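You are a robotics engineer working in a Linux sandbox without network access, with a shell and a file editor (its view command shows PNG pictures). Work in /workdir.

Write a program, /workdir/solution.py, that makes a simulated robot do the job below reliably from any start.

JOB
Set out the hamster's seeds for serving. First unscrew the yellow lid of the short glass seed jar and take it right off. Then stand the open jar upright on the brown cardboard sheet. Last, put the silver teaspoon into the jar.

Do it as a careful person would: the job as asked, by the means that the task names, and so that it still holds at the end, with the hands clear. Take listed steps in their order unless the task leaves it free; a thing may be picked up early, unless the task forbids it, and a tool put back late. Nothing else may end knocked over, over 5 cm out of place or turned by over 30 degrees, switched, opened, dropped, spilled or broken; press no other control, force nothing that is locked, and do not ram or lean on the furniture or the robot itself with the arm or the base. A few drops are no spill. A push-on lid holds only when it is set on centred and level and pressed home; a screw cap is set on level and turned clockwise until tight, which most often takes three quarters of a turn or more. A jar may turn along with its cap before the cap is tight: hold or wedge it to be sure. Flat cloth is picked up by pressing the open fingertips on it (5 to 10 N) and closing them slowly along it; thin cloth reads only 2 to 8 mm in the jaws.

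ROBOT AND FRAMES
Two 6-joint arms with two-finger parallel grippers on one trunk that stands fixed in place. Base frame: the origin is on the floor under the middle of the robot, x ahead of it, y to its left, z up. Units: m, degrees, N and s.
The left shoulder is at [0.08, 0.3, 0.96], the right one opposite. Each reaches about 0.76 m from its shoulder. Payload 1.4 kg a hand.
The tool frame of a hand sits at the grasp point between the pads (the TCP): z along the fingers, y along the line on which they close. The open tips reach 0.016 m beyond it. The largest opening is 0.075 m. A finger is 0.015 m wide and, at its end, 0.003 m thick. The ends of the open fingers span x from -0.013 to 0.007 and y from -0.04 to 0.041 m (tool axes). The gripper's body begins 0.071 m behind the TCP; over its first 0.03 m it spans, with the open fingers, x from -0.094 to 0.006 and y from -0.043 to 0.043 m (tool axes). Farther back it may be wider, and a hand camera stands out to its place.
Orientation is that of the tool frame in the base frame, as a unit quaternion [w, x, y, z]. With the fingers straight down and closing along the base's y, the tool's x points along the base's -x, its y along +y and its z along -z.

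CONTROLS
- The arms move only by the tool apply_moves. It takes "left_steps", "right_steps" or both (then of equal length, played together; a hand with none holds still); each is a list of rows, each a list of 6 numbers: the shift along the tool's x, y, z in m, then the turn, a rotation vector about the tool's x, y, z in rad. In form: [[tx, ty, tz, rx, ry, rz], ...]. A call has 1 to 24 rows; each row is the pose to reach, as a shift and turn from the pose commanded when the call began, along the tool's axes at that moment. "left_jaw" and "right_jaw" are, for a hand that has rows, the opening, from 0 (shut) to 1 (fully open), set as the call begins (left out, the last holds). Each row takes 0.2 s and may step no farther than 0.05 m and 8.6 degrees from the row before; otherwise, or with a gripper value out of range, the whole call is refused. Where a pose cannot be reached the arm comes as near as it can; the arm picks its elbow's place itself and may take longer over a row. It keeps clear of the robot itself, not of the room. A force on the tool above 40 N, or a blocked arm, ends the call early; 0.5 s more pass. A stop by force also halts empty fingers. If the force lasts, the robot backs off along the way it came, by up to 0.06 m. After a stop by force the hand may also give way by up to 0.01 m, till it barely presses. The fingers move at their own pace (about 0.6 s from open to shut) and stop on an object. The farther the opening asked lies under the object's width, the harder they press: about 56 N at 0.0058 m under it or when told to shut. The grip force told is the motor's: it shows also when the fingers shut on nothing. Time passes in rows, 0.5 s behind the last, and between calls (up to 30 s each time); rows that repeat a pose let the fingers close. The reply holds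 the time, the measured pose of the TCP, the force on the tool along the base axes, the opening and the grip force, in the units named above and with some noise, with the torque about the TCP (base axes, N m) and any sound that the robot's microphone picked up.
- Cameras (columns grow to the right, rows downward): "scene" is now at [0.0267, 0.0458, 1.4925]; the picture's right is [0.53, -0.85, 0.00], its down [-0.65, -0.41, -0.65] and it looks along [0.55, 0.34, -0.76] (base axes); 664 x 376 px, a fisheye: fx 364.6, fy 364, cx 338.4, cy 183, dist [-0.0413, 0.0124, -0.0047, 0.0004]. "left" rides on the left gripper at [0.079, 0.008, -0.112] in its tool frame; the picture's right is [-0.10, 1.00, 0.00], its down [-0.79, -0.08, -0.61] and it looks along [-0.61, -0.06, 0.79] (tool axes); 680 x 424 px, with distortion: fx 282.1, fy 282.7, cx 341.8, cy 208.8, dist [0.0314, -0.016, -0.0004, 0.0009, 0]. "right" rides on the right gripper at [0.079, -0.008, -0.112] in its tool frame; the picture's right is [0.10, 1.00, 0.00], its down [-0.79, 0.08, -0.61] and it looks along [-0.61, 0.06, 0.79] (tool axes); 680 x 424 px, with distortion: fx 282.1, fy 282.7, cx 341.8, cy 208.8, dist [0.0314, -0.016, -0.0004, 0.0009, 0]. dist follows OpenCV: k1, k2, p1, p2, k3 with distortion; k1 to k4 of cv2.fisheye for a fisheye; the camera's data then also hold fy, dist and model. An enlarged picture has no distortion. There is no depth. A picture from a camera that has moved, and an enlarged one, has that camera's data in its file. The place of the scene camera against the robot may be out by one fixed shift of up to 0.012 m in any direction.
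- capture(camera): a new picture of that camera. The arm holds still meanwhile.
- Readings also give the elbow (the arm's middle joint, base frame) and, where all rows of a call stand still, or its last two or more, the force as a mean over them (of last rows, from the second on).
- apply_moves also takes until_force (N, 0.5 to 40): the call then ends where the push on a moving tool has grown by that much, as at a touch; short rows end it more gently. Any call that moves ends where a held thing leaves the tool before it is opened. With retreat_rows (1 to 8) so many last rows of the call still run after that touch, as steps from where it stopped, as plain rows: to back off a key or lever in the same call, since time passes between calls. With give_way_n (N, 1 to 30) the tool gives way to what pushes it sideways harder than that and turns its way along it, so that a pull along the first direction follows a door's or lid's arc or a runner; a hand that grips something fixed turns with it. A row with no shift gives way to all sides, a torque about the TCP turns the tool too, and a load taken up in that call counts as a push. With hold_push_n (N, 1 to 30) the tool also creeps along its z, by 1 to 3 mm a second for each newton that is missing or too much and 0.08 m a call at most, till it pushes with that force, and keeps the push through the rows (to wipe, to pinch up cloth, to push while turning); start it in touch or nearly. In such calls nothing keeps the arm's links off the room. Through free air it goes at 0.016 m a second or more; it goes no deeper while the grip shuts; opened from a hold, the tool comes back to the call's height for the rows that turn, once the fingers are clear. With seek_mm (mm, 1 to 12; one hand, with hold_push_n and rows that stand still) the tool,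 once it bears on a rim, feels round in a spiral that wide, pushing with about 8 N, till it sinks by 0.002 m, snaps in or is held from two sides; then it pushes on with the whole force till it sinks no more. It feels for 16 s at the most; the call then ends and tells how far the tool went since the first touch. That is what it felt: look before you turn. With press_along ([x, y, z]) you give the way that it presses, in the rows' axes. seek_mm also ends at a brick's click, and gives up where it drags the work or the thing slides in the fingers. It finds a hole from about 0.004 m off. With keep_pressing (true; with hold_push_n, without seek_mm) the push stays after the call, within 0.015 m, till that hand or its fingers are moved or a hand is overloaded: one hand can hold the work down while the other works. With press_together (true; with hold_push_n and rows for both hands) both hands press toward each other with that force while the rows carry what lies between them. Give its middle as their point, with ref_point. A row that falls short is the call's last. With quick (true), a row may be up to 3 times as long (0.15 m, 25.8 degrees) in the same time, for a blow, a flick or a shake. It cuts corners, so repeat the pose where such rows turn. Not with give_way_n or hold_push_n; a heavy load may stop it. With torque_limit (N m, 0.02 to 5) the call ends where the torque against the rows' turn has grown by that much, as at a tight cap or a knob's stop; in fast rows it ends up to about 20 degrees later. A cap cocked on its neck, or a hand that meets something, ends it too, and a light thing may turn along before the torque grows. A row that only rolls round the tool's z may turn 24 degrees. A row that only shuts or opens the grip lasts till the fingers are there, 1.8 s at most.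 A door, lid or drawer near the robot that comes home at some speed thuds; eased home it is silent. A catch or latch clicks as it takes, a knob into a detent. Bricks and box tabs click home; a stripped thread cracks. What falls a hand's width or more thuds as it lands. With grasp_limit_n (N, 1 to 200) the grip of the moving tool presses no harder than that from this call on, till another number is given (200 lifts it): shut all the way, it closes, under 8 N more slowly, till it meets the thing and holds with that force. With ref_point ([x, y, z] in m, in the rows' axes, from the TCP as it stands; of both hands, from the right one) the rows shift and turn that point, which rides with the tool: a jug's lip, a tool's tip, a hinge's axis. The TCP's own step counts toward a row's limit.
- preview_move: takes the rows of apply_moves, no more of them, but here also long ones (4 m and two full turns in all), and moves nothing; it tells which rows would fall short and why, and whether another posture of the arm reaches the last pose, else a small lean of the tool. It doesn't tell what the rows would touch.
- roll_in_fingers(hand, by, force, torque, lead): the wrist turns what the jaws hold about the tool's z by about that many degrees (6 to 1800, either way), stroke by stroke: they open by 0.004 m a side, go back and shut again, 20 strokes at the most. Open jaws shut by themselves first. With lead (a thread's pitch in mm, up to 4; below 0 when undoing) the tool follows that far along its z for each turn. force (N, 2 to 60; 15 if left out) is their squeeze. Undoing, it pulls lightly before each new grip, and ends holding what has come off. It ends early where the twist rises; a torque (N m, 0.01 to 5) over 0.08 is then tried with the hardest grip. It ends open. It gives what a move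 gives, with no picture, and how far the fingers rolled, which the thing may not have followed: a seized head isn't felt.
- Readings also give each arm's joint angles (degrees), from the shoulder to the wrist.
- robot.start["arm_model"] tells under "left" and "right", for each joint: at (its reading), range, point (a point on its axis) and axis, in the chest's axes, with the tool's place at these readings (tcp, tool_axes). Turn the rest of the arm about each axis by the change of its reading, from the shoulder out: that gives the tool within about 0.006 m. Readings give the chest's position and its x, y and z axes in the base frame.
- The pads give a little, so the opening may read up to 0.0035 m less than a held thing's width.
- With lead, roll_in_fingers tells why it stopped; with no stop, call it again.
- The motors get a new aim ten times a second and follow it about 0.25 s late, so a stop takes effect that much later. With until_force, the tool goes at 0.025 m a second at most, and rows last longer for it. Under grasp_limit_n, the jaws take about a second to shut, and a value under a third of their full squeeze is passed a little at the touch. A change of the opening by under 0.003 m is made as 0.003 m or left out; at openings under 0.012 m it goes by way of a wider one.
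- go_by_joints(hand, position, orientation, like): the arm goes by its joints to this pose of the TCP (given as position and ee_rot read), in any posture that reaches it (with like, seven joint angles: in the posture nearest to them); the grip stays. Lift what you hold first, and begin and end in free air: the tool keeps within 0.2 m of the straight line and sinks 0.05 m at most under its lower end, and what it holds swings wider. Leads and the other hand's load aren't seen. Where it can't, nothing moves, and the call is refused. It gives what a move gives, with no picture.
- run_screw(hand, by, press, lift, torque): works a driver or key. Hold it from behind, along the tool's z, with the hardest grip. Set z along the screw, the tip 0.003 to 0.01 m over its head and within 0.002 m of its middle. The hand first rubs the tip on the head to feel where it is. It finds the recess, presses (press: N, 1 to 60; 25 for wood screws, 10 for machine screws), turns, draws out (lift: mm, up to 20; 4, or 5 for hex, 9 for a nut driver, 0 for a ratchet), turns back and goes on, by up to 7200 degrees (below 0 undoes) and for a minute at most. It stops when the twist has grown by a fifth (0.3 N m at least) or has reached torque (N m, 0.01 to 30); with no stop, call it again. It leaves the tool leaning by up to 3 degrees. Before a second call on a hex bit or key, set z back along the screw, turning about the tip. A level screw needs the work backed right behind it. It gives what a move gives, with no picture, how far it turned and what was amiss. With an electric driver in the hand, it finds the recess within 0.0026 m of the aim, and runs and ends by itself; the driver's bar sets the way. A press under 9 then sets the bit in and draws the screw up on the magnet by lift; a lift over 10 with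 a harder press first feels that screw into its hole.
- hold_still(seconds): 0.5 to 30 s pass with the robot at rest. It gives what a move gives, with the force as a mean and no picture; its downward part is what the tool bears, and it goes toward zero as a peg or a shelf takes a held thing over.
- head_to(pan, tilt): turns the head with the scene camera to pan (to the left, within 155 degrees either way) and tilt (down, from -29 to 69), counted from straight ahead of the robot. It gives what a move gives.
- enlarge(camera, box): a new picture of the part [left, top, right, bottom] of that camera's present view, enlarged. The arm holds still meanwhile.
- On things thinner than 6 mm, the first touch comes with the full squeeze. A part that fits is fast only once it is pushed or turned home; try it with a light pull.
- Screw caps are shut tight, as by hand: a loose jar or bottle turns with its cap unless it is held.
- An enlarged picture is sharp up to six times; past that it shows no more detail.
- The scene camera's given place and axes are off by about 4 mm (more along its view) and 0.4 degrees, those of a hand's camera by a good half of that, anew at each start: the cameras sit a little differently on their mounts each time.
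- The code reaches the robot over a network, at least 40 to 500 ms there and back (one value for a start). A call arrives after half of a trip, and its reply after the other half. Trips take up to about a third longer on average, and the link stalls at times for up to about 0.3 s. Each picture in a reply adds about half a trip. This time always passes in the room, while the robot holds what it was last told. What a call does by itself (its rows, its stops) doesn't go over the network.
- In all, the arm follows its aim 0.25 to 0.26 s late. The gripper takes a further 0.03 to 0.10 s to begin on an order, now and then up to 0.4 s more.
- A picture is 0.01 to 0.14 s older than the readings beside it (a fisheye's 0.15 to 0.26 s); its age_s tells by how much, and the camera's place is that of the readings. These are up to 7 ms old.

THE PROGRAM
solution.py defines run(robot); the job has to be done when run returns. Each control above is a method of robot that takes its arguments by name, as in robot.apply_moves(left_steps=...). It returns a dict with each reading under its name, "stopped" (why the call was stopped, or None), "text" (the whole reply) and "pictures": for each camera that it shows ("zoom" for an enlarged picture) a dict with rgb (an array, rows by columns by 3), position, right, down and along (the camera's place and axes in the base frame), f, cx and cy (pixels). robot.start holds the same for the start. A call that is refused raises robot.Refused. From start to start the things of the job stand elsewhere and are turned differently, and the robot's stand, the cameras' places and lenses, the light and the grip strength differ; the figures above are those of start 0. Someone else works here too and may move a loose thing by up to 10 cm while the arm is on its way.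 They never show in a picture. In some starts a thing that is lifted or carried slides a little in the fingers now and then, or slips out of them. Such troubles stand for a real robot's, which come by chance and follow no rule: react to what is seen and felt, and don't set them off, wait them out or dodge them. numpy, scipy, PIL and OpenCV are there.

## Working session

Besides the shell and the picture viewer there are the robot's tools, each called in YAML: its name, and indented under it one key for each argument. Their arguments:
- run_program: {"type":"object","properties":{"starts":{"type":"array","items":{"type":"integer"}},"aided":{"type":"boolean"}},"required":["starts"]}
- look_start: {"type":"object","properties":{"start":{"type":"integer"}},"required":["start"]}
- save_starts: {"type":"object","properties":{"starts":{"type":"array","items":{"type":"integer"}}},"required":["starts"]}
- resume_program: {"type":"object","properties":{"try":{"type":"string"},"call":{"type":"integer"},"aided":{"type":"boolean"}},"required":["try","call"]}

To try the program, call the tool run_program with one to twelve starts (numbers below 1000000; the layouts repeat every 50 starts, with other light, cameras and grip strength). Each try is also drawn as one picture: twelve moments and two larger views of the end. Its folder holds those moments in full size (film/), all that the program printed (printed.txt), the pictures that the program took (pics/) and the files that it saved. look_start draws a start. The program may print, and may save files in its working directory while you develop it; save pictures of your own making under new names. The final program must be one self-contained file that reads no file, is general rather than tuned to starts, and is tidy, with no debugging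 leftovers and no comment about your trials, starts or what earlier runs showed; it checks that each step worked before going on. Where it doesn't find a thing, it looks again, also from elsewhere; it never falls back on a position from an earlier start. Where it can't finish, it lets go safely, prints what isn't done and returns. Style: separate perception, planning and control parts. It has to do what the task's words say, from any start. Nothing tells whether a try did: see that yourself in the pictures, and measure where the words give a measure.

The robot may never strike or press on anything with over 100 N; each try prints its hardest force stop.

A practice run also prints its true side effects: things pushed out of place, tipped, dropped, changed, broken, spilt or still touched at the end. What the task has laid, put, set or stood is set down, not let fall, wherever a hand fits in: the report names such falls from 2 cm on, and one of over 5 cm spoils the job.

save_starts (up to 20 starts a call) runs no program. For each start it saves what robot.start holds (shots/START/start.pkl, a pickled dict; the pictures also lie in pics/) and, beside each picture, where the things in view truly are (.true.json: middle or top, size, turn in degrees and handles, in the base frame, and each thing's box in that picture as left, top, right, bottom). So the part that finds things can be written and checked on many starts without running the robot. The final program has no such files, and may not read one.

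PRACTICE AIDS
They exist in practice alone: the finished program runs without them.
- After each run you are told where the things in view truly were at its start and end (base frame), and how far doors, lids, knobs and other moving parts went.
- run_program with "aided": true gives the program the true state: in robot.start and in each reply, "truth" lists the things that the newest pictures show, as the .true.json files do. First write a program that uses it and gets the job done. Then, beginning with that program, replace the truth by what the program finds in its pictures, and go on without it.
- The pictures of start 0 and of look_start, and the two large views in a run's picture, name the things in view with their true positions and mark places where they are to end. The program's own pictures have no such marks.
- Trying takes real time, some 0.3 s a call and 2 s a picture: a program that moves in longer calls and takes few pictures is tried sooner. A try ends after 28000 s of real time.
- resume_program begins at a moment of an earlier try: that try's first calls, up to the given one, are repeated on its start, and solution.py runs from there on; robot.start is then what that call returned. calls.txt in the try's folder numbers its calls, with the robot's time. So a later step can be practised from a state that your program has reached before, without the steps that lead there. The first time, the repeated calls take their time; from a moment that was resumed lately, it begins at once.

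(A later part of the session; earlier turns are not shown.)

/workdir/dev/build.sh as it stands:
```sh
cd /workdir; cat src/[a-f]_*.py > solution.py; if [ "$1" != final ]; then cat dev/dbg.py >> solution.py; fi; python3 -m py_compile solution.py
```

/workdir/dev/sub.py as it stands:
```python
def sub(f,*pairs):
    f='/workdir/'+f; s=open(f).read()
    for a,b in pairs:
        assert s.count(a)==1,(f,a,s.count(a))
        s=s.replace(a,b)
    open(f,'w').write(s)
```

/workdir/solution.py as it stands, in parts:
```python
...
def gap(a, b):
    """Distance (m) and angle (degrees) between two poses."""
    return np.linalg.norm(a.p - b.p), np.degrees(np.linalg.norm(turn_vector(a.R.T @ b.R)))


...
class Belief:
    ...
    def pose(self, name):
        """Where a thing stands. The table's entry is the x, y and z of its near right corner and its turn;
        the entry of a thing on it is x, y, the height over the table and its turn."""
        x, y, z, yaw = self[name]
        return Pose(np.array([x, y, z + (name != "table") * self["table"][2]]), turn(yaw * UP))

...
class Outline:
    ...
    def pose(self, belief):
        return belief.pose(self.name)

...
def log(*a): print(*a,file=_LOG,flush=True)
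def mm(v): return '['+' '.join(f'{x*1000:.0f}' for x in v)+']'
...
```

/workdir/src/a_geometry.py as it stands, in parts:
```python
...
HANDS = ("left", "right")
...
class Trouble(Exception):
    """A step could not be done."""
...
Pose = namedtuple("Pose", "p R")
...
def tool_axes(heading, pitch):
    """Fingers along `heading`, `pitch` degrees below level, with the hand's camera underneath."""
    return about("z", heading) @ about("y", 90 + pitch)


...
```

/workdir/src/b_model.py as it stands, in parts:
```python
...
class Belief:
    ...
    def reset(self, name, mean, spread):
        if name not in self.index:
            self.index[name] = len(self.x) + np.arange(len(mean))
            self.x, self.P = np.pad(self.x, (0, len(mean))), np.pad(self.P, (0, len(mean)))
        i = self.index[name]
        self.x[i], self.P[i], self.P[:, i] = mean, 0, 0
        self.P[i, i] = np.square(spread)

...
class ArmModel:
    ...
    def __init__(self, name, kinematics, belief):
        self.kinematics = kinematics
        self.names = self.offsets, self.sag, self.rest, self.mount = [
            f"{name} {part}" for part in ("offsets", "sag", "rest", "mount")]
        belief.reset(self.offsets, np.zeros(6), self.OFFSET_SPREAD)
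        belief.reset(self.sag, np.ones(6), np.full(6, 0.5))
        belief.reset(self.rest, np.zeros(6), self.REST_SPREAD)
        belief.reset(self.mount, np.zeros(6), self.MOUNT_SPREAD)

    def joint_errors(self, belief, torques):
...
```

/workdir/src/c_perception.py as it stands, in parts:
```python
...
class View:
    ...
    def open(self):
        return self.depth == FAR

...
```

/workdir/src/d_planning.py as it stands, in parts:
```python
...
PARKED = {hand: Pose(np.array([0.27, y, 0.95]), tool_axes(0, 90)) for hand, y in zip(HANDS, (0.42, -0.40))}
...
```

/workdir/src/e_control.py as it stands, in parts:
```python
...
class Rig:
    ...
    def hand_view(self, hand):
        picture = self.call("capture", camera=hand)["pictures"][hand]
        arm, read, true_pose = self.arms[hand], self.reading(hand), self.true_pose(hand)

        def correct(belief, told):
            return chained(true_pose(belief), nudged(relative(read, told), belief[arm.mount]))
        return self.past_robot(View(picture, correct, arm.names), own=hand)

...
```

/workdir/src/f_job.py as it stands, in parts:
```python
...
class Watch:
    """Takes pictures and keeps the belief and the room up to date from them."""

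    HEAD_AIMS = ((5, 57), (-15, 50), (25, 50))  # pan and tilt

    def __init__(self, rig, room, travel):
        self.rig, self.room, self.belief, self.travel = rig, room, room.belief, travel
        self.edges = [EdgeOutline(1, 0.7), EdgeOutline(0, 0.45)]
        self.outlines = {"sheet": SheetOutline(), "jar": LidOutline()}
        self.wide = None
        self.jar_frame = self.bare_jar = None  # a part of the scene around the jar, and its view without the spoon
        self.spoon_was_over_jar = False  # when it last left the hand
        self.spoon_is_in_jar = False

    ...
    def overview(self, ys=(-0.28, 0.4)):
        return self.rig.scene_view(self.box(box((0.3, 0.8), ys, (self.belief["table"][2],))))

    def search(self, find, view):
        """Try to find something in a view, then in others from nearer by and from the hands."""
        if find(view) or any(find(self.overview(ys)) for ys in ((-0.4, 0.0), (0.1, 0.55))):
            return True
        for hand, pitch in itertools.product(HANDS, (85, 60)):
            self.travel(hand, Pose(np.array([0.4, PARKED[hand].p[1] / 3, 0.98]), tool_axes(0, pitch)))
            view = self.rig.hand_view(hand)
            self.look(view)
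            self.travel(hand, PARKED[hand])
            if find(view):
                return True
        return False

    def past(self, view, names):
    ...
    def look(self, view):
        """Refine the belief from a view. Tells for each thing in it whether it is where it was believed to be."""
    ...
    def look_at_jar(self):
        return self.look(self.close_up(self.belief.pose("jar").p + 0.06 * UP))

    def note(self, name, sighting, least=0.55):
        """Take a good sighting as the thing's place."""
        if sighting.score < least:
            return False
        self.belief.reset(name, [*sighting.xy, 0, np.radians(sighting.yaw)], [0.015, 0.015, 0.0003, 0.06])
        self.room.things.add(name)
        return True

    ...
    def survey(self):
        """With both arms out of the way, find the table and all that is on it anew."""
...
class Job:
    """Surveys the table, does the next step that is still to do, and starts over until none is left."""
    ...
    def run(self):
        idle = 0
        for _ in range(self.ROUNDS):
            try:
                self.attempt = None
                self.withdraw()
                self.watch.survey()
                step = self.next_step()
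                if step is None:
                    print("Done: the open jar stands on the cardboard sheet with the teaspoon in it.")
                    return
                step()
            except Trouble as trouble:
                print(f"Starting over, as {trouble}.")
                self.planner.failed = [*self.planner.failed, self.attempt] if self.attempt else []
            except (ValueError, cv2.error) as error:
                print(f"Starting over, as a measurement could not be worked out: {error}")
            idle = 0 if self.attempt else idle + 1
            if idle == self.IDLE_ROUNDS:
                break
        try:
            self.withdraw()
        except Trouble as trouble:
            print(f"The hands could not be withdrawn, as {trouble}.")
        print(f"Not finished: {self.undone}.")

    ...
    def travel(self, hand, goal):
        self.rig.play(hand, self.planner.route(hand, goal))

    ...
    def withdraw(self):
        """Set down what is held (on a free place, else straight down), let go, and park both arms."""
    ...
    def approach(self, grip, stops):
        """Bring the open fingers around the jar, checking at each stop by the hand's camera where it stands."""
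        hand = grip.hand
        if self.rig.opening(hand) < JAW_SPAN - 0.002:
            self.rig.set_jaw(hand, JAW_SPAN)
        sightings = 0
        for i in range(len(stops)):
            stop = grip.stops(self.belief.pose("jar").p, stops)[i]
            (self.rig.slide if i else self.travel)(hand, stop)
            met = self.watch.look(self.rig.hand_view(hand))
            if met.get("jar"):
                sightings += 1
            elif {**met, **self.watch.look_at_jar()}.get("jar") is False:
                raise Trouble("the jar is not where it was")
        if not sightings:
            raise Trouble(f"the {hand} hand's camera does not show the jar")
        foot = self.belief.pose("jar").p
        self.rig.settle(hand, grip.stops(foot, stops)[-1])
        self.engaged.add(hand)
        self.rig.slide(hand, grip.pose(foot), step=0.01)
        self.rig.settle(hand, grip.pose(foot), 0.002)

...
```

```bash
cd /workdir && sed -n 260,481p src/c_perception.py; grep -n "failed" src/d_planning.py
```

```text
    """The pixel of the spoon's bowl within about `reach` of where this pose puts it, and how well it matched.
    The spoon may have rolled over in the fingers."""
    camera = view.camera(belief)
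    bowl, scale = camera.project(placed(spoon, BOWL)), view.lens.focal[0] / np.linalg.norm(spoon.p - camera.p)
    away = np.linalg.norm(np.moveaxis(np.indices(view.open.shape)[::-1], 0, -1) - bowl, axis=-1) / scale
    new, half, matches = change(view, earlier), int(0.1 * scale), []
    for roll in range(0, 360, 90):
        parts = [placed(spoon, (part - BOWL) @ about("x", roll) + BOWL) for part in SHAPES["spoon"][2:]]
        shape = silhouette((2 * half + 1,) * 2, [camera.project(part) - bowl + half for part in parts])
        matches.append(best_match(new, 1 - new, view.open, shape, 0.003 * scale, range(-24, 25, 4),
                                  np.maximum(1 - 0.3 * (away / reach) ** 2, 0)))
    pixel, _, score = max(matches, key=lambda match: match[2])
    return pixel, score


def handle_over_jar(view, earlier, belief):
    """How well something new that sticks out of the jar's mouth shows, leaning in whichever way (up to 1)."""
    heights = np.linspace(0.004, 0.026, 12)[:, None]
    lines = np.array([(JAR_HEIGHT + heights) * UP + (out + heights * out / 0.04) * level(azimuth)
                      for azimuth in range(0, 360, 8) for out in np.arange(0, 0.025, 0.003)])
    pixels = view.camera(belief).project(placed(belief.pose("jar"), lines))
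    return sample(change(view, earlier) * view.open, pixels).mean(1).max()


# ======================================================================= perception: fitting outlines

Trace = namedtuple("Trace", "points pixels normals ranges")  # a border: on the thing, in the picture, and how far off
# A fitted belief, its distance from the old one in standard deviations, and the share met of each outline in view.
Fit = namedtuple("Fit", "belief surprise shares")


class Outline:
    """The visible border of a thing. `curves` gives, in the thing's frame, lines of points with a point
    on their inner side; `member` is 1 on the thing; `contrast` drops across its border."""

    least_drop, least_share, searched = 0.06, 0.45, True

    @staticmethod
    def response(image, pixels, steps):
        return sample(image, pixels - steps) - sample(image, pixels + steps)

    def pose(self, belief):
        return belief.pose(self.name)

    def trace(self, belief, camera):
        pose = self.pose(belief)
        points, pixels, normals = [np.zeros((0, 3))], [np.zeros((0, 2))], [np.zeros((0, 2))]
        for line, inner in self.curves(within(pose, camera.p)):
            seen = camera.project(placed(pose, line))
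            normal = unit(np.gradient(seen, axis=0))[:, ::-1] * [1, -1]
            inward = camera.project(placed(pose, line + 0.002 * unit(inner - line))) - seen
            ahead = unit(placed(pose, line) - camera.p) @ camera.R[:, 2] > 0.55
            points.append(line[ahead])
            pixels.append(seen[ahead])
            normals.append((normal * -np.sign((normal * inward).sum(1, keepdims=True)))[ahead])
        points, pixels, normals = map(np.concatenate, (points, pixels, normals))
        return Trace(points, pixels, normals, np.linalg.norm(placed(pose, points) - camera.p, axis=1))


class JarOutline(Outline):
    """A border on the jar, which leans about its waist when it stands on the edge of the sheet."""

    name = "jar"

    def pose(self, belief):
        lean, waist = turn(at(belief["lean"], 0)), JAR_WAIST * UP
        return Pose(belief.pose("jar").p + waist - lean @ waist, lean)


class LidOutline(JarOutline):
    """The lid on the jar, together with the collar under it unless the gap between them shows."""

    inset = 2
    member = staticmethod(yellowness)

    @staticmethod
    def contrast(rgb):
        return rgb[..., 0] - 2 * rgb[..., 2]

    @staticmethod
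    def curves(eye):
        facing, middle = heading_of(eye), (LID_BOTTOM + LID_TOP) / 2 * UP
        half = np.degrees(np.arccos(min(LID_RADIUS / (np.hypot(*eye[:2]) + 1e-9), 1)))
        near = facing + np.linspace(-0.88, 0.88, 20) * half
        far = facing + 180 + np.linspace(-0.92, 0.92, 24) * (180 - half)
        curves = [(ring(LID_RADIUS, LID_TOP, far if eye[2] > LID_TOP else near), middle)]
        if half > 25:
            gap_shows = abs(eye[2] - LID_BOTTOM) < 0.4 * (np.hypot(*eye[:2]) - LID_RADIUS)
            lowest = (LID_RADIUS, LID_BOTTOM) if gap_shows else (COLLAR_RADIUS + 0.0015, COLLAR_HEIGHT - 0.001)
            curves.append((ring(*lowest, near), middle))
            heights = np.linspace(LID_BOTTOM + 0.003, LID_TOP - 0.003, 8)[:, None]
            curves += [(ring(LID_RADIUS, heights, side), middle) for side in (facing - half, facing + half)]
        return curves


class CollarOutline(JarOutline):
    """The collar of the open jar: a thin line, not a border."""

    inset, least_share = 0, 0.35
    contrast = staticmethod(glow)

    @staticmethod
    def member(rgb):
        return cv2.dilate(streakiness(rgb, 6), disc(1))

    @staticmethod
    def response(image, pixels, steps):
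        depth = steps + 3.5 * unit(steps)
        return sample(image, pixels) - (sample(image, pixels - depth) + sample(image, pixels + depth)) / 2

    @staticmethod
    def curves(eye):
        return [(ring(COLLAR_RADIUS, COLLAR_HEIGHT, np.arange(0, 360, 6)), COLLAR_HEIGHT * UP)]


class SheetOutline(Outline):
    name, inset = "sheet", 2
    member, contrast = staticmethod(tanness), staticmethod(glow)

    @staticmethod
    def curves(eye):
        if eye[2] < 0.2 * np.linalg.norm(eye):
            return []
        corners = [at(SHEET_SIZE / 2 * way, SHEET_THICKNESS) for way in ((1, 1), (1, -1), (-1, -1), (-1, 1), (1, 1))]
        return [(np.linspace(a, b, 18)[1:-1], SHEET_THICKNESS * UP) for a, b in zip(corners, corners[1:])]


class EdgeOutline(Outline):
    """One of the two table edges that meet at its near right corner."""

    name, inset = "table", 2
    member = staticmethod(paleness)
    least_drop, searched = 0.12, False

    def __init__(self, axis, length):
        self.line = np.linspace(0.02, length, int(length * 90))[:, None] * np.eye(3)[axis]

    @staticmethod
    def contrast(rgb):
        return rgb.min(-1)

    def curves(self, eye):
        return [(self.line, self.line + [0.01, 0.01, 0])] if eye[2] > 0.04 else []


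def best_shift(view, outline, member, trace, reach, twist):
    """The shifts in the picture at which an outline, turned by `twist` degrees, best borders on its colour."""
    steps = np.arange(-reach, reach + 1, max(1.0, reach / 20))
    swirl = (trace.pixels - trace.pixels.mean(0))[:, ::-1] * [-1, 1] * np.radians(twist)
    shifts = np.stack(np.meshgrid(steps, steps), -1).reshape(-1, 1, 2) + swirl
    score = (outline.response(member, trace.pixels + shifts, (2.5 + reach / 15) * trace.normals)
             * (sample(view.depth, trace.pixels + shifts) > trace.ranges)).mean(1)
    return shifts[np.argmax(score - 0.02 * np.linalg.norm(shifts.mean(1), axis=1) / reach)]


def find_edges(view, outline, member, contrast, trace, window):
    """How far out along each normal the border lies, whether it was found, and whether it was in view."""
    steps, pixels, normals = np.arange(-window, window + 0.1, 0.25), trace.pixels, trace.normals[:, None]
    track = pixels[:, None] + normals * steps[:, None]
    drop = outline.response(contrast, track, normals)
    on_thing = sample(member, track - outline.inset * normals)
    best, rows = np.argmax(drop * on_thing, axis=1), np.arange(len(pixels))
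    near = np.clip(best[:, None] + np.arange(-5, 6), 0, len(steps) - 1)
    weight = np.maximum(drop[rows[:, None], near] - 0.6 * drop[rows, best, None], 1e-9)
    offsets = (steps[near] * weight).sum(1) / weight.sum(1)
    visible = sample(view.depth, pixels[:, None] + normals * [[-3], [0], [3]]).min(1) > trace.ranges
    found = (visible & (drop[rows, best] > outline.least_drop) & (on_thing[rows, best] > 0.4)
             & (best > 0) & (best < len(steps) - 1))
    return offsets, found, visible


def fit_outlines(belief, view, outlines):
    """Fit the belief to the borders seen in a picture. Several rolls of the camera are tried to begin with,
    since borders that run close together are easily taken for each other."""
    images = {o: (o.member(view.rgb), o.contrast(view.rgb)) for o in outlines}
    fits = [fit_once(belief, view, images, twist) for twist in (0, -4, 4, -8, 8)]
    return max(fits, key=lambda fit: sum(share - 0.5 for share in fit.shares.values()) - (fit.surprise / 12) ** 2)


def fit_once(belief, view, images, twist):
    guess, P, shares, surprise = belief.having(belief.x.copy()), belief.P, {}, 0.0
    for stage, window in enumerate((7, 6, 4, 3, 2.5)):
        traces = {o: o.trace(guess, view.camera(guess)) for o in images}
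        traces, blocks, shares = {o: t for o, t in traces.items() if len(t.points) >= 8}, [], {}
        if not traces:
            break

        def outward(b):
            camera = view.camera(b)
            return np.concatenate([(camera.project(placed(o.pose(b), t.points)) * t.normals).sum(1)
                                   for o, t in traces.items()])
        slopes = guess.slopes(outward, [*view.names, "table", "lean", *(o.name for o in images)])[1]
        ends = np.cumsum([len(t.points) for t in traces.values()])
        for (outline, trace), rows in zip(traces.items(), np.split(slopes, ends)):
            doubt = np.sqrt(((rows @ P) * rows).sum(1)).mean()
            shift, width = np.zeros(2), window
            if outline.searched and stage == 0:
                shift = best_shift(view, outline, images[outline][0], trace, np.clip(3.5 * doubt, 12, 70), twist)
            elif not outline.searched:
                if stage == 0 and blocks:
                    continue
                width = np.clip(3 * doubt, window, 25)
            offsets, found, visible = find_edges(view, outline, *images[outline],
                                                 trace._replace(pixels=trace.pixels + shift), width)
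            if visible.sum() < max(8, 0.3 * len(visible) * outline.searched):
                continue
            shares[outline] = (found & (np.abs(offsets) < 1.5)).sum() / visible.sum()
            if found.sum() >= max(6, outline.least_share * visible.sum()):
                blocks.append((rows[found], (offsets + (trace.normals * shift).sum(1))[found]))
        if not blocks:
            break
        rows, offsets = (np.concatenate(v) for v in zip(*blocks))
        group = np.concatenate([np.full(len(b[1]), i) for i, b in enumerate(blocks)])
        misfit, scale = offsets + rows @ (guess.x - belief.x), np.ones(len(offsets))
        for _ in range(4):
            noise = np.diag(scale * 1.2 ** 2) + 0.5 ** 2 * (group[:, None] == group)
            x, P = belief.solved(rows, misfit, noise)
            scale = 1 + ((misfit - rows @ (x - belief.x)) / (window / 3)) ** 4
        guess = belief.having(x)
        surprise = np.sqrt(max((x - belief.x) @ np.linalg.pinv(belief.P, 1e-12, True) @ (x - belief.x), 0))
    guess.P = P
    return Fit(guess, surprise, shares)
140:        self.failed = []  # hands and poses of grips that came to nothing, and are not to be tried again
171:                    hand == who and np.less(gap(pose, where), (0.015, 3)).all() for who, where in self.failed):
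```

```bash
cd /workdir && grep -E "^look#[0-9]+ (left|right)" runs/03[3-6]_*/log.txt | wc -l; grep -E "^look#[0-9]+ (left|right).*'jar': False" runs/03[3-6]_*/log.txt | cut -c1-190 | head -50
```

```text
634
runs/036_start220/log.txt:look#13 right s6.9 jar0.61 jar[533 -108] err[2 -0]  {'jar': False}
runs/036_start221/log.txt:look#57 left s0.8 jar0.40 table0.00 jar[515 -144] err[-4 2]  {'jar': False, 'table': False}
```

```bash
cd /workdir && cp -r src bak/src_037 && python3 - <<'EOF'
exec(open('dev/sub.py').read())
sub('src/b_model.py',('''            f"{name} {part}" for part in ("offsets", "sag", "rest", "mount")]
        belief.reset(self.offsets''','''            f"{name} {part}" for part in ("offsets", "sag", "rest", "mount")]
        self.forget(belief)

    def forget(self, belief):
        """Drop all that has been measured of the arm's errors."""
        belief.reset(self.offsets'''))
sub('src/f_job.py',('''    def search(self, find, view):
        """Try to find something in a view, then in others from nearer by and from the hands."""
        if find(view) or any(find(self.overview(ys)) for ys in ((-0.4, 0.0), (0.1, 0.55))):
            return True
        for hand, pitch in itertools.product(HANDS, (85, 60)):
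            self.travel(hand, Pose(np.array([0.4, PARKED[hand].p[1] / 3, 0.98]), tool_axes(0, pitch)))
            view = self.rig.hand_view(hand)
            self.look(view)
            self.travel(hand, PARKED[hand])
            if find(view):
                return True
        return False
''','''    def look_from_above(self, hand, pitch):
        """Take a view of the table with a parked hand's camera, refine the belief from it, and park again."""
        self.travel(hand, Pose(np.array([0.4, PARKED[hand].p[1] / 3, 0.98]), tool_axes(0, pitch)))
        view = self.rig.hand_view(hand)
        self.look(view)
        self.travel(hand, PARKED[hand])
        return view

    def search(self, find, view):
        """Try to find something in a view, then in others from nearer by and from the hands."""
        return (find(view) or any(find(self.overview(ys)) for ys in ((-0.4, 0.0), (0.1, 0.55)))
                or any(find(self.look_from_above(hand, pitch)) for hand in HANDS for pitch in self.PITCHES))

    def recalibrate(self, hand):
        """Measure a parked arm's errors afresh."""
        self.rig.arms[hand].forget(self.belief)
        for pitch in self.PITCHES:
            self.look_from_above(hand, pitch)
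'''),
('''    HEAD_AIMS = ((5, 57), (-15, 50), (25, 50))  # pan and tilt
''','''    HEAD_AIMS = ((5, 57), (-15, 50), (25, 50))  # pan and tilt
    PITCHES = (85, 60)  # of a hand that looks over the table
'''),
('''    def note(self, name, sighting, least=0.55):''','''    def check_jar(self, hand):
        """Measure the jar in a hand's camera, and tell whether it showed. Where that camera disagrees with the belief
        and the scene camera does not, the arm's errors are taken to have been misjudged."""
        view = self.rig.hand_view(hand)
        by_hand = self.look(view).get("jar")
        by_scene = by_hand or self.look_at_jar().get("jar", by_hand)
        if by_scene is False:
            raise Trouble("the jar is not where it was")
        if by_hand is False:
            kept = self.belief.x.copy(), self.belief.P.copy()
            self.rig.arms[hand].forget(self.belief)
            by_hand = self.look(view).get("jar")
            if not by_hand:
                self.belief.x, self.belief.P = kept
        return bool(by_hand)

    def note(self, name, sighting, least=0.55):'''),
('''            met = self.watch.look(self.rig.hand_view(hand))
            if met.get("jar"):
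                sightings += 1
            elif {**met, **self.watch.look_at_jar()}.get("jar") is False:
                raise Trouble("the jar is not where it was")
''','''            sightings += self.watch.check_jar(hand)
'''),
('''        idle = 0
        for _ in range(self.ROUNDS):
            try:
                self.attempt = None
                self.withdraw()
                self.watch.survey()
''','''        idle, setback, doubted = 0, None, set()
        for _ in range(self.ROUNDS):
            try:
                self.attempt = None
                self.withdraw()
                self.watch.survey()
                while doubted:
                    self.watch.recalibrate(doubted.pop())
'''),
('''                self.planner.failed = [*self.planner.failed, self.attempt] if self.attempt else []
''','''                self.planner.failed = [*self.planner.failed, self.attempt] if self.attempt else []
                if self.attempt and str(trouble) == setback:  # the same twice running casts doubt on the arm
                    doubted.add(self.attempt[0])
                setback = str(trouble)
'''))
EOF
sh dev/build.sh; awk 'length>120{print FILENAME": "FNR}' src/*.py; grep -h "^!!" runs/03[3-6]_*/log.txt | sort | uniq -c | sort -rn | head -30
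```

```text
     19 !! take_spoon the spoon is not where it was
     14 !! move_spoon the spoon is not where it was
      8 !! insert_spoon the spoon slipped out of the left hand
      7 !! aim_spoon the spoon slipped out of the left hand
      5 !! move_jar the jar has slid in the fingers
      5 !! insert_spoon the spoon is not where it was
      4 !! move_jar there is no way to carry the jar
      4 !! move_jar the jar slipped out of the left hand
      2 !! take_spoon the left hand missed the spoon
      2 !! open_jar the jar has slid in the fingers
      2 !! move_spoon the spoon slipped out of the right hand
      2 !! lay_down the spoon slipped out of the right hand
      2 !! insert_spoon the left hand missed the spoon
      1 !! take_spoon the spoon slipped out of the left hand
      1 !! open_jar the right arm was stopped: stopped in row 7 (right hand): the held thing left the tool; the commanded pose is now the measured one
      1 !! move_spoon the spoon slipped out of the left hand
      1 !! move_jar the right arm was stopped: stopped in row 7 (right hand): the held thing left the tool; the commanded pose is now the measured one
      1 !! move_jar the left arm was stopped: stopped in row 10 (left hand): the held thing left the tool; the commanded pose is now the measured one
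      1 !! move_jar the jar slipped out of the right hand
      1 !! lower the jar slipped out of the left hand
      1 !! lay_down the spoon slipped out of the left hand
      1 !! insert_spoon the jar is not where it was
      1 !! aim_spoon the jar is not where it was
```

```bash
cd /workdir && python3 - <<'EOF'
exec(open('dev/sub.py').read())
sub('src/f_job.py',('''                step()
''','''                step()
                setback = None
'''))
EOF
cat > dev/recal.py <<'EOF'

# force a recalibration of both arms before the spoon is served
_ss=Job.serve_spoon; _DONE=[0]
def _ss2(self):
    if not _DONE[0]:
        _DONE[0]=1
        for h in HANDS:
            a=self.rig.pose(h); self.watch.recalibrate(h); b=self.rig.pose(h)
            log('recal',h,mm(b.p-a.p),f'{gap(a,b)[1]:.1f}deg')
    return _ss(self)
Job.serve_spoon=_ss2
EOF
sh dev/build.sh; cat dev/recal.py >> solution.py; sed -n '/^    def run(self)/,/^    def next_step/p' src/f_job.py
```

```text
    def run(self):
        idle, setback, doubted = 0, None, set()
        for _ in range(self.ROUNDS):
            try:
                self.attempt = None
                self.withdraw()
                self.watch.survey()
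                while doubted:
                    self.watch.recalibrate(doubted.pop())
                step = self.next_step()
                if step is None:
                    print("Done: the open jar stands on the cardboard sheet with the teaspoon in it.")
                    return
                step()
                setback = None
            except Trouble as trouble:
                print(f"Starting over, as {trouble}.")
                self.planner.failed = [*self.planner.failed, self.attempt] if self.attempt else []
                if self.attempt and str(trouble) == setback:  # the same twice running casts doubt on the arm
                    doubted.add(self.attempt[0])
                setback = str(trouble)
            except (ValueError, cv2.error) as error:
                print(f"Starting over, as a measurement could not be worked out: {error}")
            idle = 0 if self.attempt else idle + 1
            if idle == self.IDLE_ROUNDS:
                break
        try:
            self.withdraw()
        except Trouble as trouble:
            print(f"The hands could not be withdrawn, as {trouble}.")
        print(f"Not finished: {self.undone}.")

    def next_step(self):
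```

run_program:
  starts: [220,224,225,226,227,228]
  aided: true

```text
start 220: the program ran to its end; ended at 309 s after 175 calls; force stops 0; side effects: none; picture: runs/037_start220/film.png
truly, at the start (base frame, m): seed jar middle [0.531, -0.108, 0.799], turned 13.0 degrees; cardboard offcut middle [0.619, 0.277, 0.752], turned 46.0 degrees; teaspoon middle [0.671, -0.064, 0.757], turned -115.0 degrees; seed jar lid middle [0.531, -0.108, 0.844], turned 13.0 degrees; direction lever middle [0.754, 0.311, 0.814], turned to -24.0 degrees (shut -24.0, open 24.0); lantern switch middle [0.762, 0.27, 0.798], turned to -11.0 degrees (shut -11.0, open 11.0); speed dial middle [0.762, 0.363, 0.802], turned to 0.0 degrees (shut -120.0, open 120.0); water dish middle [0.75, 0.18, 0.765], turned -90.0 degrees; belt switch middle [0.762, 0.418, 0.798], turned to -11.0 degrees (shut -11.0, open 11.0); lap reset button middle [0.814, 0.284, 0.814], slid to -0.0 (shut 0.0, open 0.002); sponge middle [0.75, 0.07, 0.766]
truly, at the end (base frame, m): seed jar middle [0.622, 0.28, 0.803], turned 30.0 degrees; cardboard offcut middle [0.619, 0.277, 0.752], turned 46.0 degrees; teaspoon middle [0.748, -0.082, 0.757], turned -112.0 degrees; seed jar lid middle [0.494, 0.093, 0.757], turned -58.0 degrees
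truly, parts that move: direction lever turns from -24 (shut) to 24 (open) degrees: -24 at the start, -24 to -24 on the way, -24 at the end; lantern switch turns from -11 (shut) to 11 (open) degrees: -11 at the start, -11 to -11 on the way, -11 at the end; speed dial turns from -120 (shut) to 120 (open) degrees: 0 at the start, 0 to 0 on the way, 0 at the end; belt switch turns from -11 (shut) to 11 (open) degrees: -11 at the start, -11 to -11 on the way, -11 at the end; lap reset button slides from 0 (shut) to 2 (open) mm: -0 at the start, -0 to -0 on the way, -0 at the end; spray bottle trigger turns from 0 (shut) to 20 (open) degrees: -0 at the start, -0 to -0 on the way, -0 at the end
Starting over, as the spoon is not where it was.
Starting over, as no hand can bring the spoon into the jar.
Starting over, as no hand can bring the spoon into the jar.
Starting over, as no hand can bring the spoon into the jar.
Starting over, as no hand can bring the spoon into the jar.
Starting over, as no hand can bring the spoon into the jar.
Not finished: the spoon is not in the jar.

start 224: the program ran to its end; ended at 317 s after 179 calls; force stops 0; side effects: none; picture: runs/037_start224/film.png
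truly, at the start (base frame, m): seed jar middle [0.485, -0.148, 0.799], turned 94.0 degrees; cardboard offcut middle [0.52, 0.17, 0.752], turned 110.0 degrees; teaspoon middle [0.601, 0.01, 0.757], turned 5.0 degrees; seed jar lid middle [0.485, -0.148, 0.844], turned 94.0 degrees; direction lever middle [0.754, 0.261, 0.814], turned to -24.0 degrees (shut -24.0, open 24.0); speed dial middle [0.762, 0.313, 0.802], turned to 0.0 degrees (shut -120.0, open 120.0); belt switch middle [0.762, 0.368, 0.798], turned to -11.0 degrees (shut -11.0, open 11.0); lantern switch middle [0.762, 0.22, 0.798], turned to -11.0 degrees (shut -11.0, open 11.0); water dish middle [0.75, 0.13, 0.765], turned -90.0 degrees; lap reset button middle [0.814, 0.234, 0.814], slid to -0.0 (shut 0.0, open 0.002)
truly, at the end (base frame, m): seed jar middle [0.526, 0.171, 0.803], turned 125.0 degrees; cardboard offcut middle [0.521, 0.17, 0.752], turned 110.0 degrees; teaspoon middle [0.521, 0.159, 0.831], turned 78.0 degrees
truly, parts that move: direction lever turns from -24 (shut) to 24 (open) degrees: -24 at the start, -24 to -24 on the way, -24 at the end; speed dial turns from -120 (shut) to 120 (open) degrees: 0 at the start, 0 to 0 on the way, 0 at the end; belt switch turns from -11 (shut) to 11 (open) degrees: -11 at the start, -11 to -11 on the way, -11 at the end; lantern switch turns from -11 (shut) to 11 (open) degrees: -11 at the start, -11 to -11 on the way, -11 at the end; lap reset button slides from 0 (shut) to 2 (open) mm: -0 at the start, -0 to -0 on the way, -0 at the end; spray bottle trigger turns from 0 (shut) to 20 (open) degrees: -0 at the start, -0 to -0 on the way, -0 at the end
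Done: the open jar stands on the cardboard sheet with the teaspoon in it.

start 225: the program ran to its end; ended at 440 s after 248 calls; force stops 0; side effects: none; picture: runs/037_start225/film.png
truly, at the start (base frame, m): seed jar middle [0.42, -0.079, 0.799], turned -150.0 degrees; cardboard offcut middle [0.563, 0.264, 0.752], turned -107.0 degrees; teaspoon middle [0.561, 0.029, 0.757], turned 83.0 degrees; seed jar lid middle [0.42, -0.079, 0.844], turned -150.0 degrees; lantern switch middle [0.712, 0.27, 0.798], turned to -11.0 degrees (shut -11.0, open 11.0); speed dial middle [0.712, 0.363, 0.802], turned to 0.0 degrees (shut -120.0, open 120.0); water dish middle [0.7, 0.18, 0.765], turned -90.0 degrees; lap reset button middle [0.764, 0.284, 0.814], slid to -0.0 (shut 0.0, open 0.002); sponge middle [0.7, 0.07, 0.766]
truly, at the end (base frame, m): seed jar middle [0.568, 0.267, 0.803], turned -109.0 degrees; cardboard offcut middle [0.563, 0.264, 0.752], turned -108.0 degrees; teaspoon middle [0.578, 0.262, 0.828], turned 160.0 degrees; seed jar lid middle [0.436, 0.183, 0.757], turned -172.0 degrees
truly, parts that move: lantern switch turns from -11 (shut) to 11 (open) degrees: -11 at the start, -11 to -11 on the way, -11 at the end; speed dial turns from -120 (shut) to 120 (open) degrees: 0 at the start, 0 to 0 on the way, 0 at the end; lap reset button slides from 0 (shut) to 2 (open) mm: -0 at the start, -0 to -0 on the way, -0 at the end; direction lever turns from -24 (shut) to 24 (open) degrees: -24 at the start, -24 to -24 on the way, -24 at the end; belt switch turns from -11 (shut) to 11 (open) degrees: -11 at the start, -11 to -11 on the way, -11 at the end; spray bottle trigger turns from 0 (shut) to 20 (open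) degrees: -0 at the start, -0 to -0 on the way, -0 at the end
Done: the open jar stands on the cardboard sheet with the teaspoon in it.

start 226: the program ran to its end; ended at 472 s after 241 calls; force stops 0; side effects: none; picture: runs/037_start226/film.png
truly, at the start (base frame, m): seed jar middle [0.644, -0.083, 0.799], turned 47.0 degrees; cardboard offcut middle [0.542, 0.144, 0.752], turned 7.0 degrees; teaspoon middle [0.482, 0.007, 0.757], turned -100.0 degrees; seed jar lid middle [0.644, -0.083, 0.844], turned 47.0 degrees; direction lever middle [0.754, 0.261, 0.814], turned to -24.0 degrees (shut -24.0, open 24.0); speed dial middle [0.762, 0.313, 0.802], turned to 0.0 degrees (shut -120.0, open 120.0); lantern switch middle [0.762, 0.22, 0.798], turned to -11.0 degrees (shut -11.0, open 11.0); water dish middle [0.75, 0.13, 0.765], turned -90.0 degrees; lap reset button middle [0.814, 0.234, 0.814], slid to -0.0 (shut 0.0, open 0.002)
truly, at the end (base frame, m): seed jar middle [0.546, 0.143, 0.803], turned 77.0 degrees; cardboard offcut middle [0.542, 0.144, 0.752], turned 7.0 degrees; teaspoon middle [0.541, 0.135, 0.829], turned 66.0 degrees
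truly, parts that move: direction lever turns from -24 (shut) to 24 (open) degrees: -24 at the start, -24 to -24 on the way, -24 at the end; speed dial turns from -120 (shut) to 120 (open) degrees: 0 at the start, 0 to 0 on the way, 0 at the end; lantern switch turns from -11 (shut) to 11 (open) degrees: -11 at the start, -11 to -11 on the way, -11 at the end; lap reset button slides from 0 (shut) to 2 (open) mm: -0 at the start, -0 to -0 on the way, -0 at the end; spray bottle trigger turns from 0 (shut) to 20 (open) degrees: -0 at the start, -0 to -0 on the way, -0 at the end; belt switch turns from -11 (shut) to 11 (open) degrees: -11 at the start, -11 to -11 on the way, -11 at the end
Starting over, as the spoon is not where it was.
Done: the open jar stands on the cardboard sheet with the teaspoon in it.

start 227: the program ran to its end; ended at 441 s after 249 calls; force stops 0; side effects: none; picture: runs/037_start227/film.png
truly, at the start (base frame, m): seed jar middle [0.529, -0.156, 0.799], turned -55.0 degrees; cardboard offcut middle [0.5, 0.105, 0.752], turned 18.0 degrees; teaspoon middle [0.396, -0.164, 0.757], turned 68.0 degrees; seed jar lid middle [0.529, -0.156, 0.844], turned -55.0 degrees; belt switch middle [0.662, 0.318, 0.798], turned to -11.0 degrees (shut -11.0, open 11.0); speed dial middle [0.662, 0.263, 0.802], turned to 0.0 degrees (shut -120.0, open 120.0); direction lever middle [0.654, 0.211, 0.814], turned to -24.0 degrees (shut -24.0, open 24.0); lantern switch middle [0.662, 0.17, 0.798], turned to -11.0 degrees (shut -11.0, open 11.0); lap reset button middle [0.714, 0.184, 0.814], slid to -0.0 (shut 0.0, open 0.002); water dish middle [0.65, 0.08, 0.765], turned -90.0 degrees; sponge middle [0.65, -0.03, 0.766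]; cardboard mini crate middle [0.704, 0.58, 0.763], turned -54.0 degrees; dusting brush middle [0.83, 0.252, 0.831], turned -91.0 degrees
truly, at the end (base frame, m): seed jar middle [0.5, 0.108, 0.803], turned -27.0 degrees; cardboard offcut middle [0.5, 0.105, 0.752], turned 18.0 degrees; teaspoon middle [0.504, 0.096, 0.83], turned 115.0 degrees; belt switch middle [0.662, 0.318, 0.798], turned to -11.0 degrees (shut -11.0, open 11.0); seed jar lid middle [0.414, -0.024, 0.757], turned -101.0 degrees
truly, parts that move: belt switch turns from -11 (shut) to 11 (open) degrees: -11 at the start, -11 to -11 on the way, -11 at the end; speed dial turns from -120 (shut) to 120 (open) degrees: 0 at the start, 0 to 0 on the way, 0 at the end; direction lever turns from -24 (shut) to 24 (open) degrees: -24 at the start, -24 to -24 on the way, -24 at the end; lantern switch turns from -11 (shut) to 11 (open) degrees: -11 at the start, -11 to -11 on the way, -11 at the end; lap reset button slides from 0 (shut) to 2 (open) mm: -0 at the start, -0 to -0 on the way, -0 at the end; spray bottle trigger turns from 0 (shut) to 20 (open) degrees: -0 at the start, -0 to -0 on the way, -0 at the end
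Done: the open jar stands on the cardboard sheet with the teaspoon in it.

start 228: the program ran to its end; ended at 375 s after 197 calls; force stops 0; side effects: none; picture: runs/037_start228/film.png
truly, at the start (base frame, m): seed jar middle [0.429, -0.106, 0.799], turned 104.0 degrees; cardboard offcut middle [0.462, 0.215, 0.752], turned 4.0 degrees; teaspoon middle [0.409, 0.061, 0.757], turned -124.0 degrees; seed jar lid middle [0.429, -0.106, 0.844], turned 104.0 degrees; lantern switch middle [0.712, 0.27, 0.798], turned to -11.0 degrees (shut -11.0, open 11.0); speed dial middle [0.712, 0.363, 0.802], turned to 0.0 degrees (shut -120.0, open 120.0); water dish middle [0.7, 0.18, 0.765], turned -90.0 degrees; belt switch middle [0.712, 0.418, 0.798], turned to -11.0 degrees (shut -11.0, open 11.0); sponge middle [0.7, 0.07, 0.766]
truly, at the end (base frame, m): seed jar middle [0.464, 0.216, 0.803], turned 143.0 degrees; cardboard offcut middle [0.462, 0.215, 0.752], turned 4.0 degrees; teaspoon middle [0.469, 0.205, 0.832], turned 118.0 degrees
truly, parts that move: lantern switch turns from -11 (shut) to 11 (open) degrees: -11 at the start, -11 to -11 on the way, -11 at the end; speed dial turns from -120 (shut) to 120 (open) degrees: 0 at the start, 0 to 0 on the way, 0 at the end; belt switch turns from -11 (shut) to 11 (open) degrees: -11 at the start, -11 to -11 on the way, -11 at the end; spray bottle trigger turns from 0 (shut) to 20 (open) degrees: -0 at the start, -0 to -0 on the way, -0 at the end; direction lever turns from -24 (shut) to 24 (open) degrees: -24 at the start, -24 to -24 on the way, -24 at the end; lap reset button slides from 0 (shut) to 2 (open) mm: -0 at the start, -0 to -0 on the way, -0 at the end
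Done: the open jar stands on the cardboard sheet with the teaspoon in it.
```

```bash
cd /workdir && grep -E "^(note|spoon#|recal|!!|== (take|move_s|insert|survey))" runs/037_start220/log.txt | cut -c1-170 | head -50; grep -h "^recal" runs/037_*/log.txt; sed -n '/^class Planner/,$p' src/d_planning.py | sed -n '/def serving_pinch\|def spoon_move\|def lookout\|def pinches/,/^$/p'
```

```text
== survey
note jar [530 -108] y0 score 0.88 err[-1 0] y13
note sheet [615 273] y48 score 0.79 err[-4 -4] y46
note spoon [672 -60] y250 score 0.73 err[1 4] y-115
spoon#8 scene score 0.90 spoon[670 -63] err[-1 1] y248 moved[-2 -3] 
note lid [488 109] y70 score 1.00 err[-6 16] y-58
== survey
note jar [548 -86] y0 score 0.99 err[8 14] y-7
note sheet [621 288] y48 score 0.79 err[2 11] y46
note lid [502 106] y0 score 0.92 err[8 13] y-58
note spoon [676 -48] y250 score 0.80 err[5 16] y-115
spoon#82 scene score 0.88 spoon[675 -49] err[4 15] y248 moved[-1 -1] 
note jar [618 291] y0 score 1.00 err[-3 11] y30
== survey
note jar [622 296] y0 score 0.99 err[0 16] y30
note sheet [612 291] y48 score 0.55 err[-7 14] y46
note lid [496 106] y0 score 0.92 err[2 13] y-58
note spoon [670 -48] y245 score 0.83 err[-1 16] y-115
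spoon#132 scene score 0.90 spoon[668 -50] err[-3 14] y247 moved[-2 -2] 
recal left [-1 -7 -4] 0.6deg
recal right [9 5 5] 2.2deg
== move_spoon ('right', np.float64(0.005), -15, 46, True)
== take_spoon ('right', np.float64(0.005), -15, 46, True)
spoon#147 right score 0.92 spoon[669 -50] err[-2 14] y247 moved[1 1] hand[-0 -0 -2]
spoon#152 right score 0.10 spoon[669 -50] err[-79 32] y247 moved[0 0] hand[0 0 0]
!! take_spoon the spoon is not where it was
!! move_spoon the spoon is not where it was
== survey
note jar [622 296] y0 score 0.99 err[0 16] y30
note sheet [612 291] y48 score 0.55 err[-7 14] y46
note lid [496 106] y0 score 0.92 err[2 13] y-58
note spoon [746 -68] y250 score 0.77 err[-2 14] y-112
spoon#159 scene score 0.79 spoon[745 -67] err[-3 15] y252 moved[-1 1] 
== survey
note jar [622 296] y0 score 0.99 err[0 16] y30
note sheet [612 291] y48 score 0.55 err[-7 14] y46
note lid [496 106] y0 score 0.92 err[2 13] y-58
note spoon [746 -68] y250 score 0.78 err[-2 14] y-112
spoon#163 scene score 0.80 spoon[745 -67] err[-3 15] y252 moved[-1 1] 
== survey
note jar [622 296] y0 score 0.99 err[0 16] y30
note sheet [612 291] y48 score 0.55 err[-7 14] y46
note lid [496 106] y0 score 0.92 err[2 13] y-58
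note spoon [746 -68] y250 score 0.78 err[-2 14] y-112
spoon#167 scene score 0.80 spoon[745 -67] err[-3 15] y252 moved[-1 1] 
== survey
note jar [622 296] y0 score 0.99 err[0 16] y30
note sheet [612 291] y48 score 0.55 err[-7 14] y46
note lid [496 106] y0 score 0.92 err[2 13] y-58
note spoon [746 -68] y250 score 0.78 err[-2 14] y-112
recal left [-1 -7 -4] 0.6deg
recal right [9 5 5] 2.2deg
recal left [-5 -11 -6] 1.4deg
recal right [2 5 2] 0.5deg
recal left [-3 -5 -2] 1.3deg
recal right [-1 9 -1] 0.5deg
recal left [-3 -7 -5] 0.7deg
recal right [-2 10 -3] 1.2deg
recal left [-0 -7 -5] 0.8deg
recal right [-2 6 -1] 0.5deg
recal left [-0 -7 -0] 2.0deg
recal right [-2 4 -2] 0.5deg
    def lookout(self, pinch, spoon):
        """A pose to look at the spoon from before this pinch, or None if the pinch can't be made."""
        poses = [shifted(pinch.pose(spoon), up * UP) for up in (0, 2 * HOVER)]
        if not self.fits(pinch.hand, poses, pinch.opening, {"spoon", "sheet"}, margin=0.002, least_slack=6):
            return None
        return next((pose for pose in pinch.lookouts(spoon)
                     if self.fits(pinch.hand, [pose], without={"spoon"}, margin=0.015, least_slack=6)), None)

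    def serving_pinch(self, spoon, along, known):
        """The pinch on the handle from which the spoon goes into the jar best, or None; `known` keeps insertions."""
        choices = []
        for hand, backward, pitch in itertools.product(HANDS, (False, True), (70, 60, 80, 50, 90)):
            pinch = Pinch(hand, along, 0, pitch, backward)
            if self.lookout(pinch, spoon):
                if pinch not in known:
                    known[pinch] = self.insertion(hand, pinch.held())
                if known[pinch]:
                    choices.append((known[pinch].cost + abs(pitch - 70) / 5, pinch))
                    if choices[-1][0] < 0:
                        break
        return min(choices)[1] if choices else None

    def spoon_move(self, is_good):
        """A pinch anywhere on the spoon and a good pose to lay it at, or None."""
        if "spoon" not in self.room.things:
            return None
        spoon = self.belief.pose("spoon")
        pinches = [Pinch(*values) for values in itertools.product(
            HANDS, (-0.02, 0.005, 0.038, 0.046), (0, -15, 15, -30, 30, -45, 45), (70, 60, 52, 46, 43), (False, True))]
        pinches.sort(key=lambda p: abs(p.skew) + (70 - p.pitch) / 2 + 700 * max(p.along - 0.005, 0))
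        for pinch in itertools.islice((p for p in pinches if self.lookout(p, spoon)), 6):
            for place in itertools.islice(self.spoon_places(pinch, self.room.spot(BETWEEN_HANDS)), 60):
                if is_good(place):
                    return pinch, place
        return None
```

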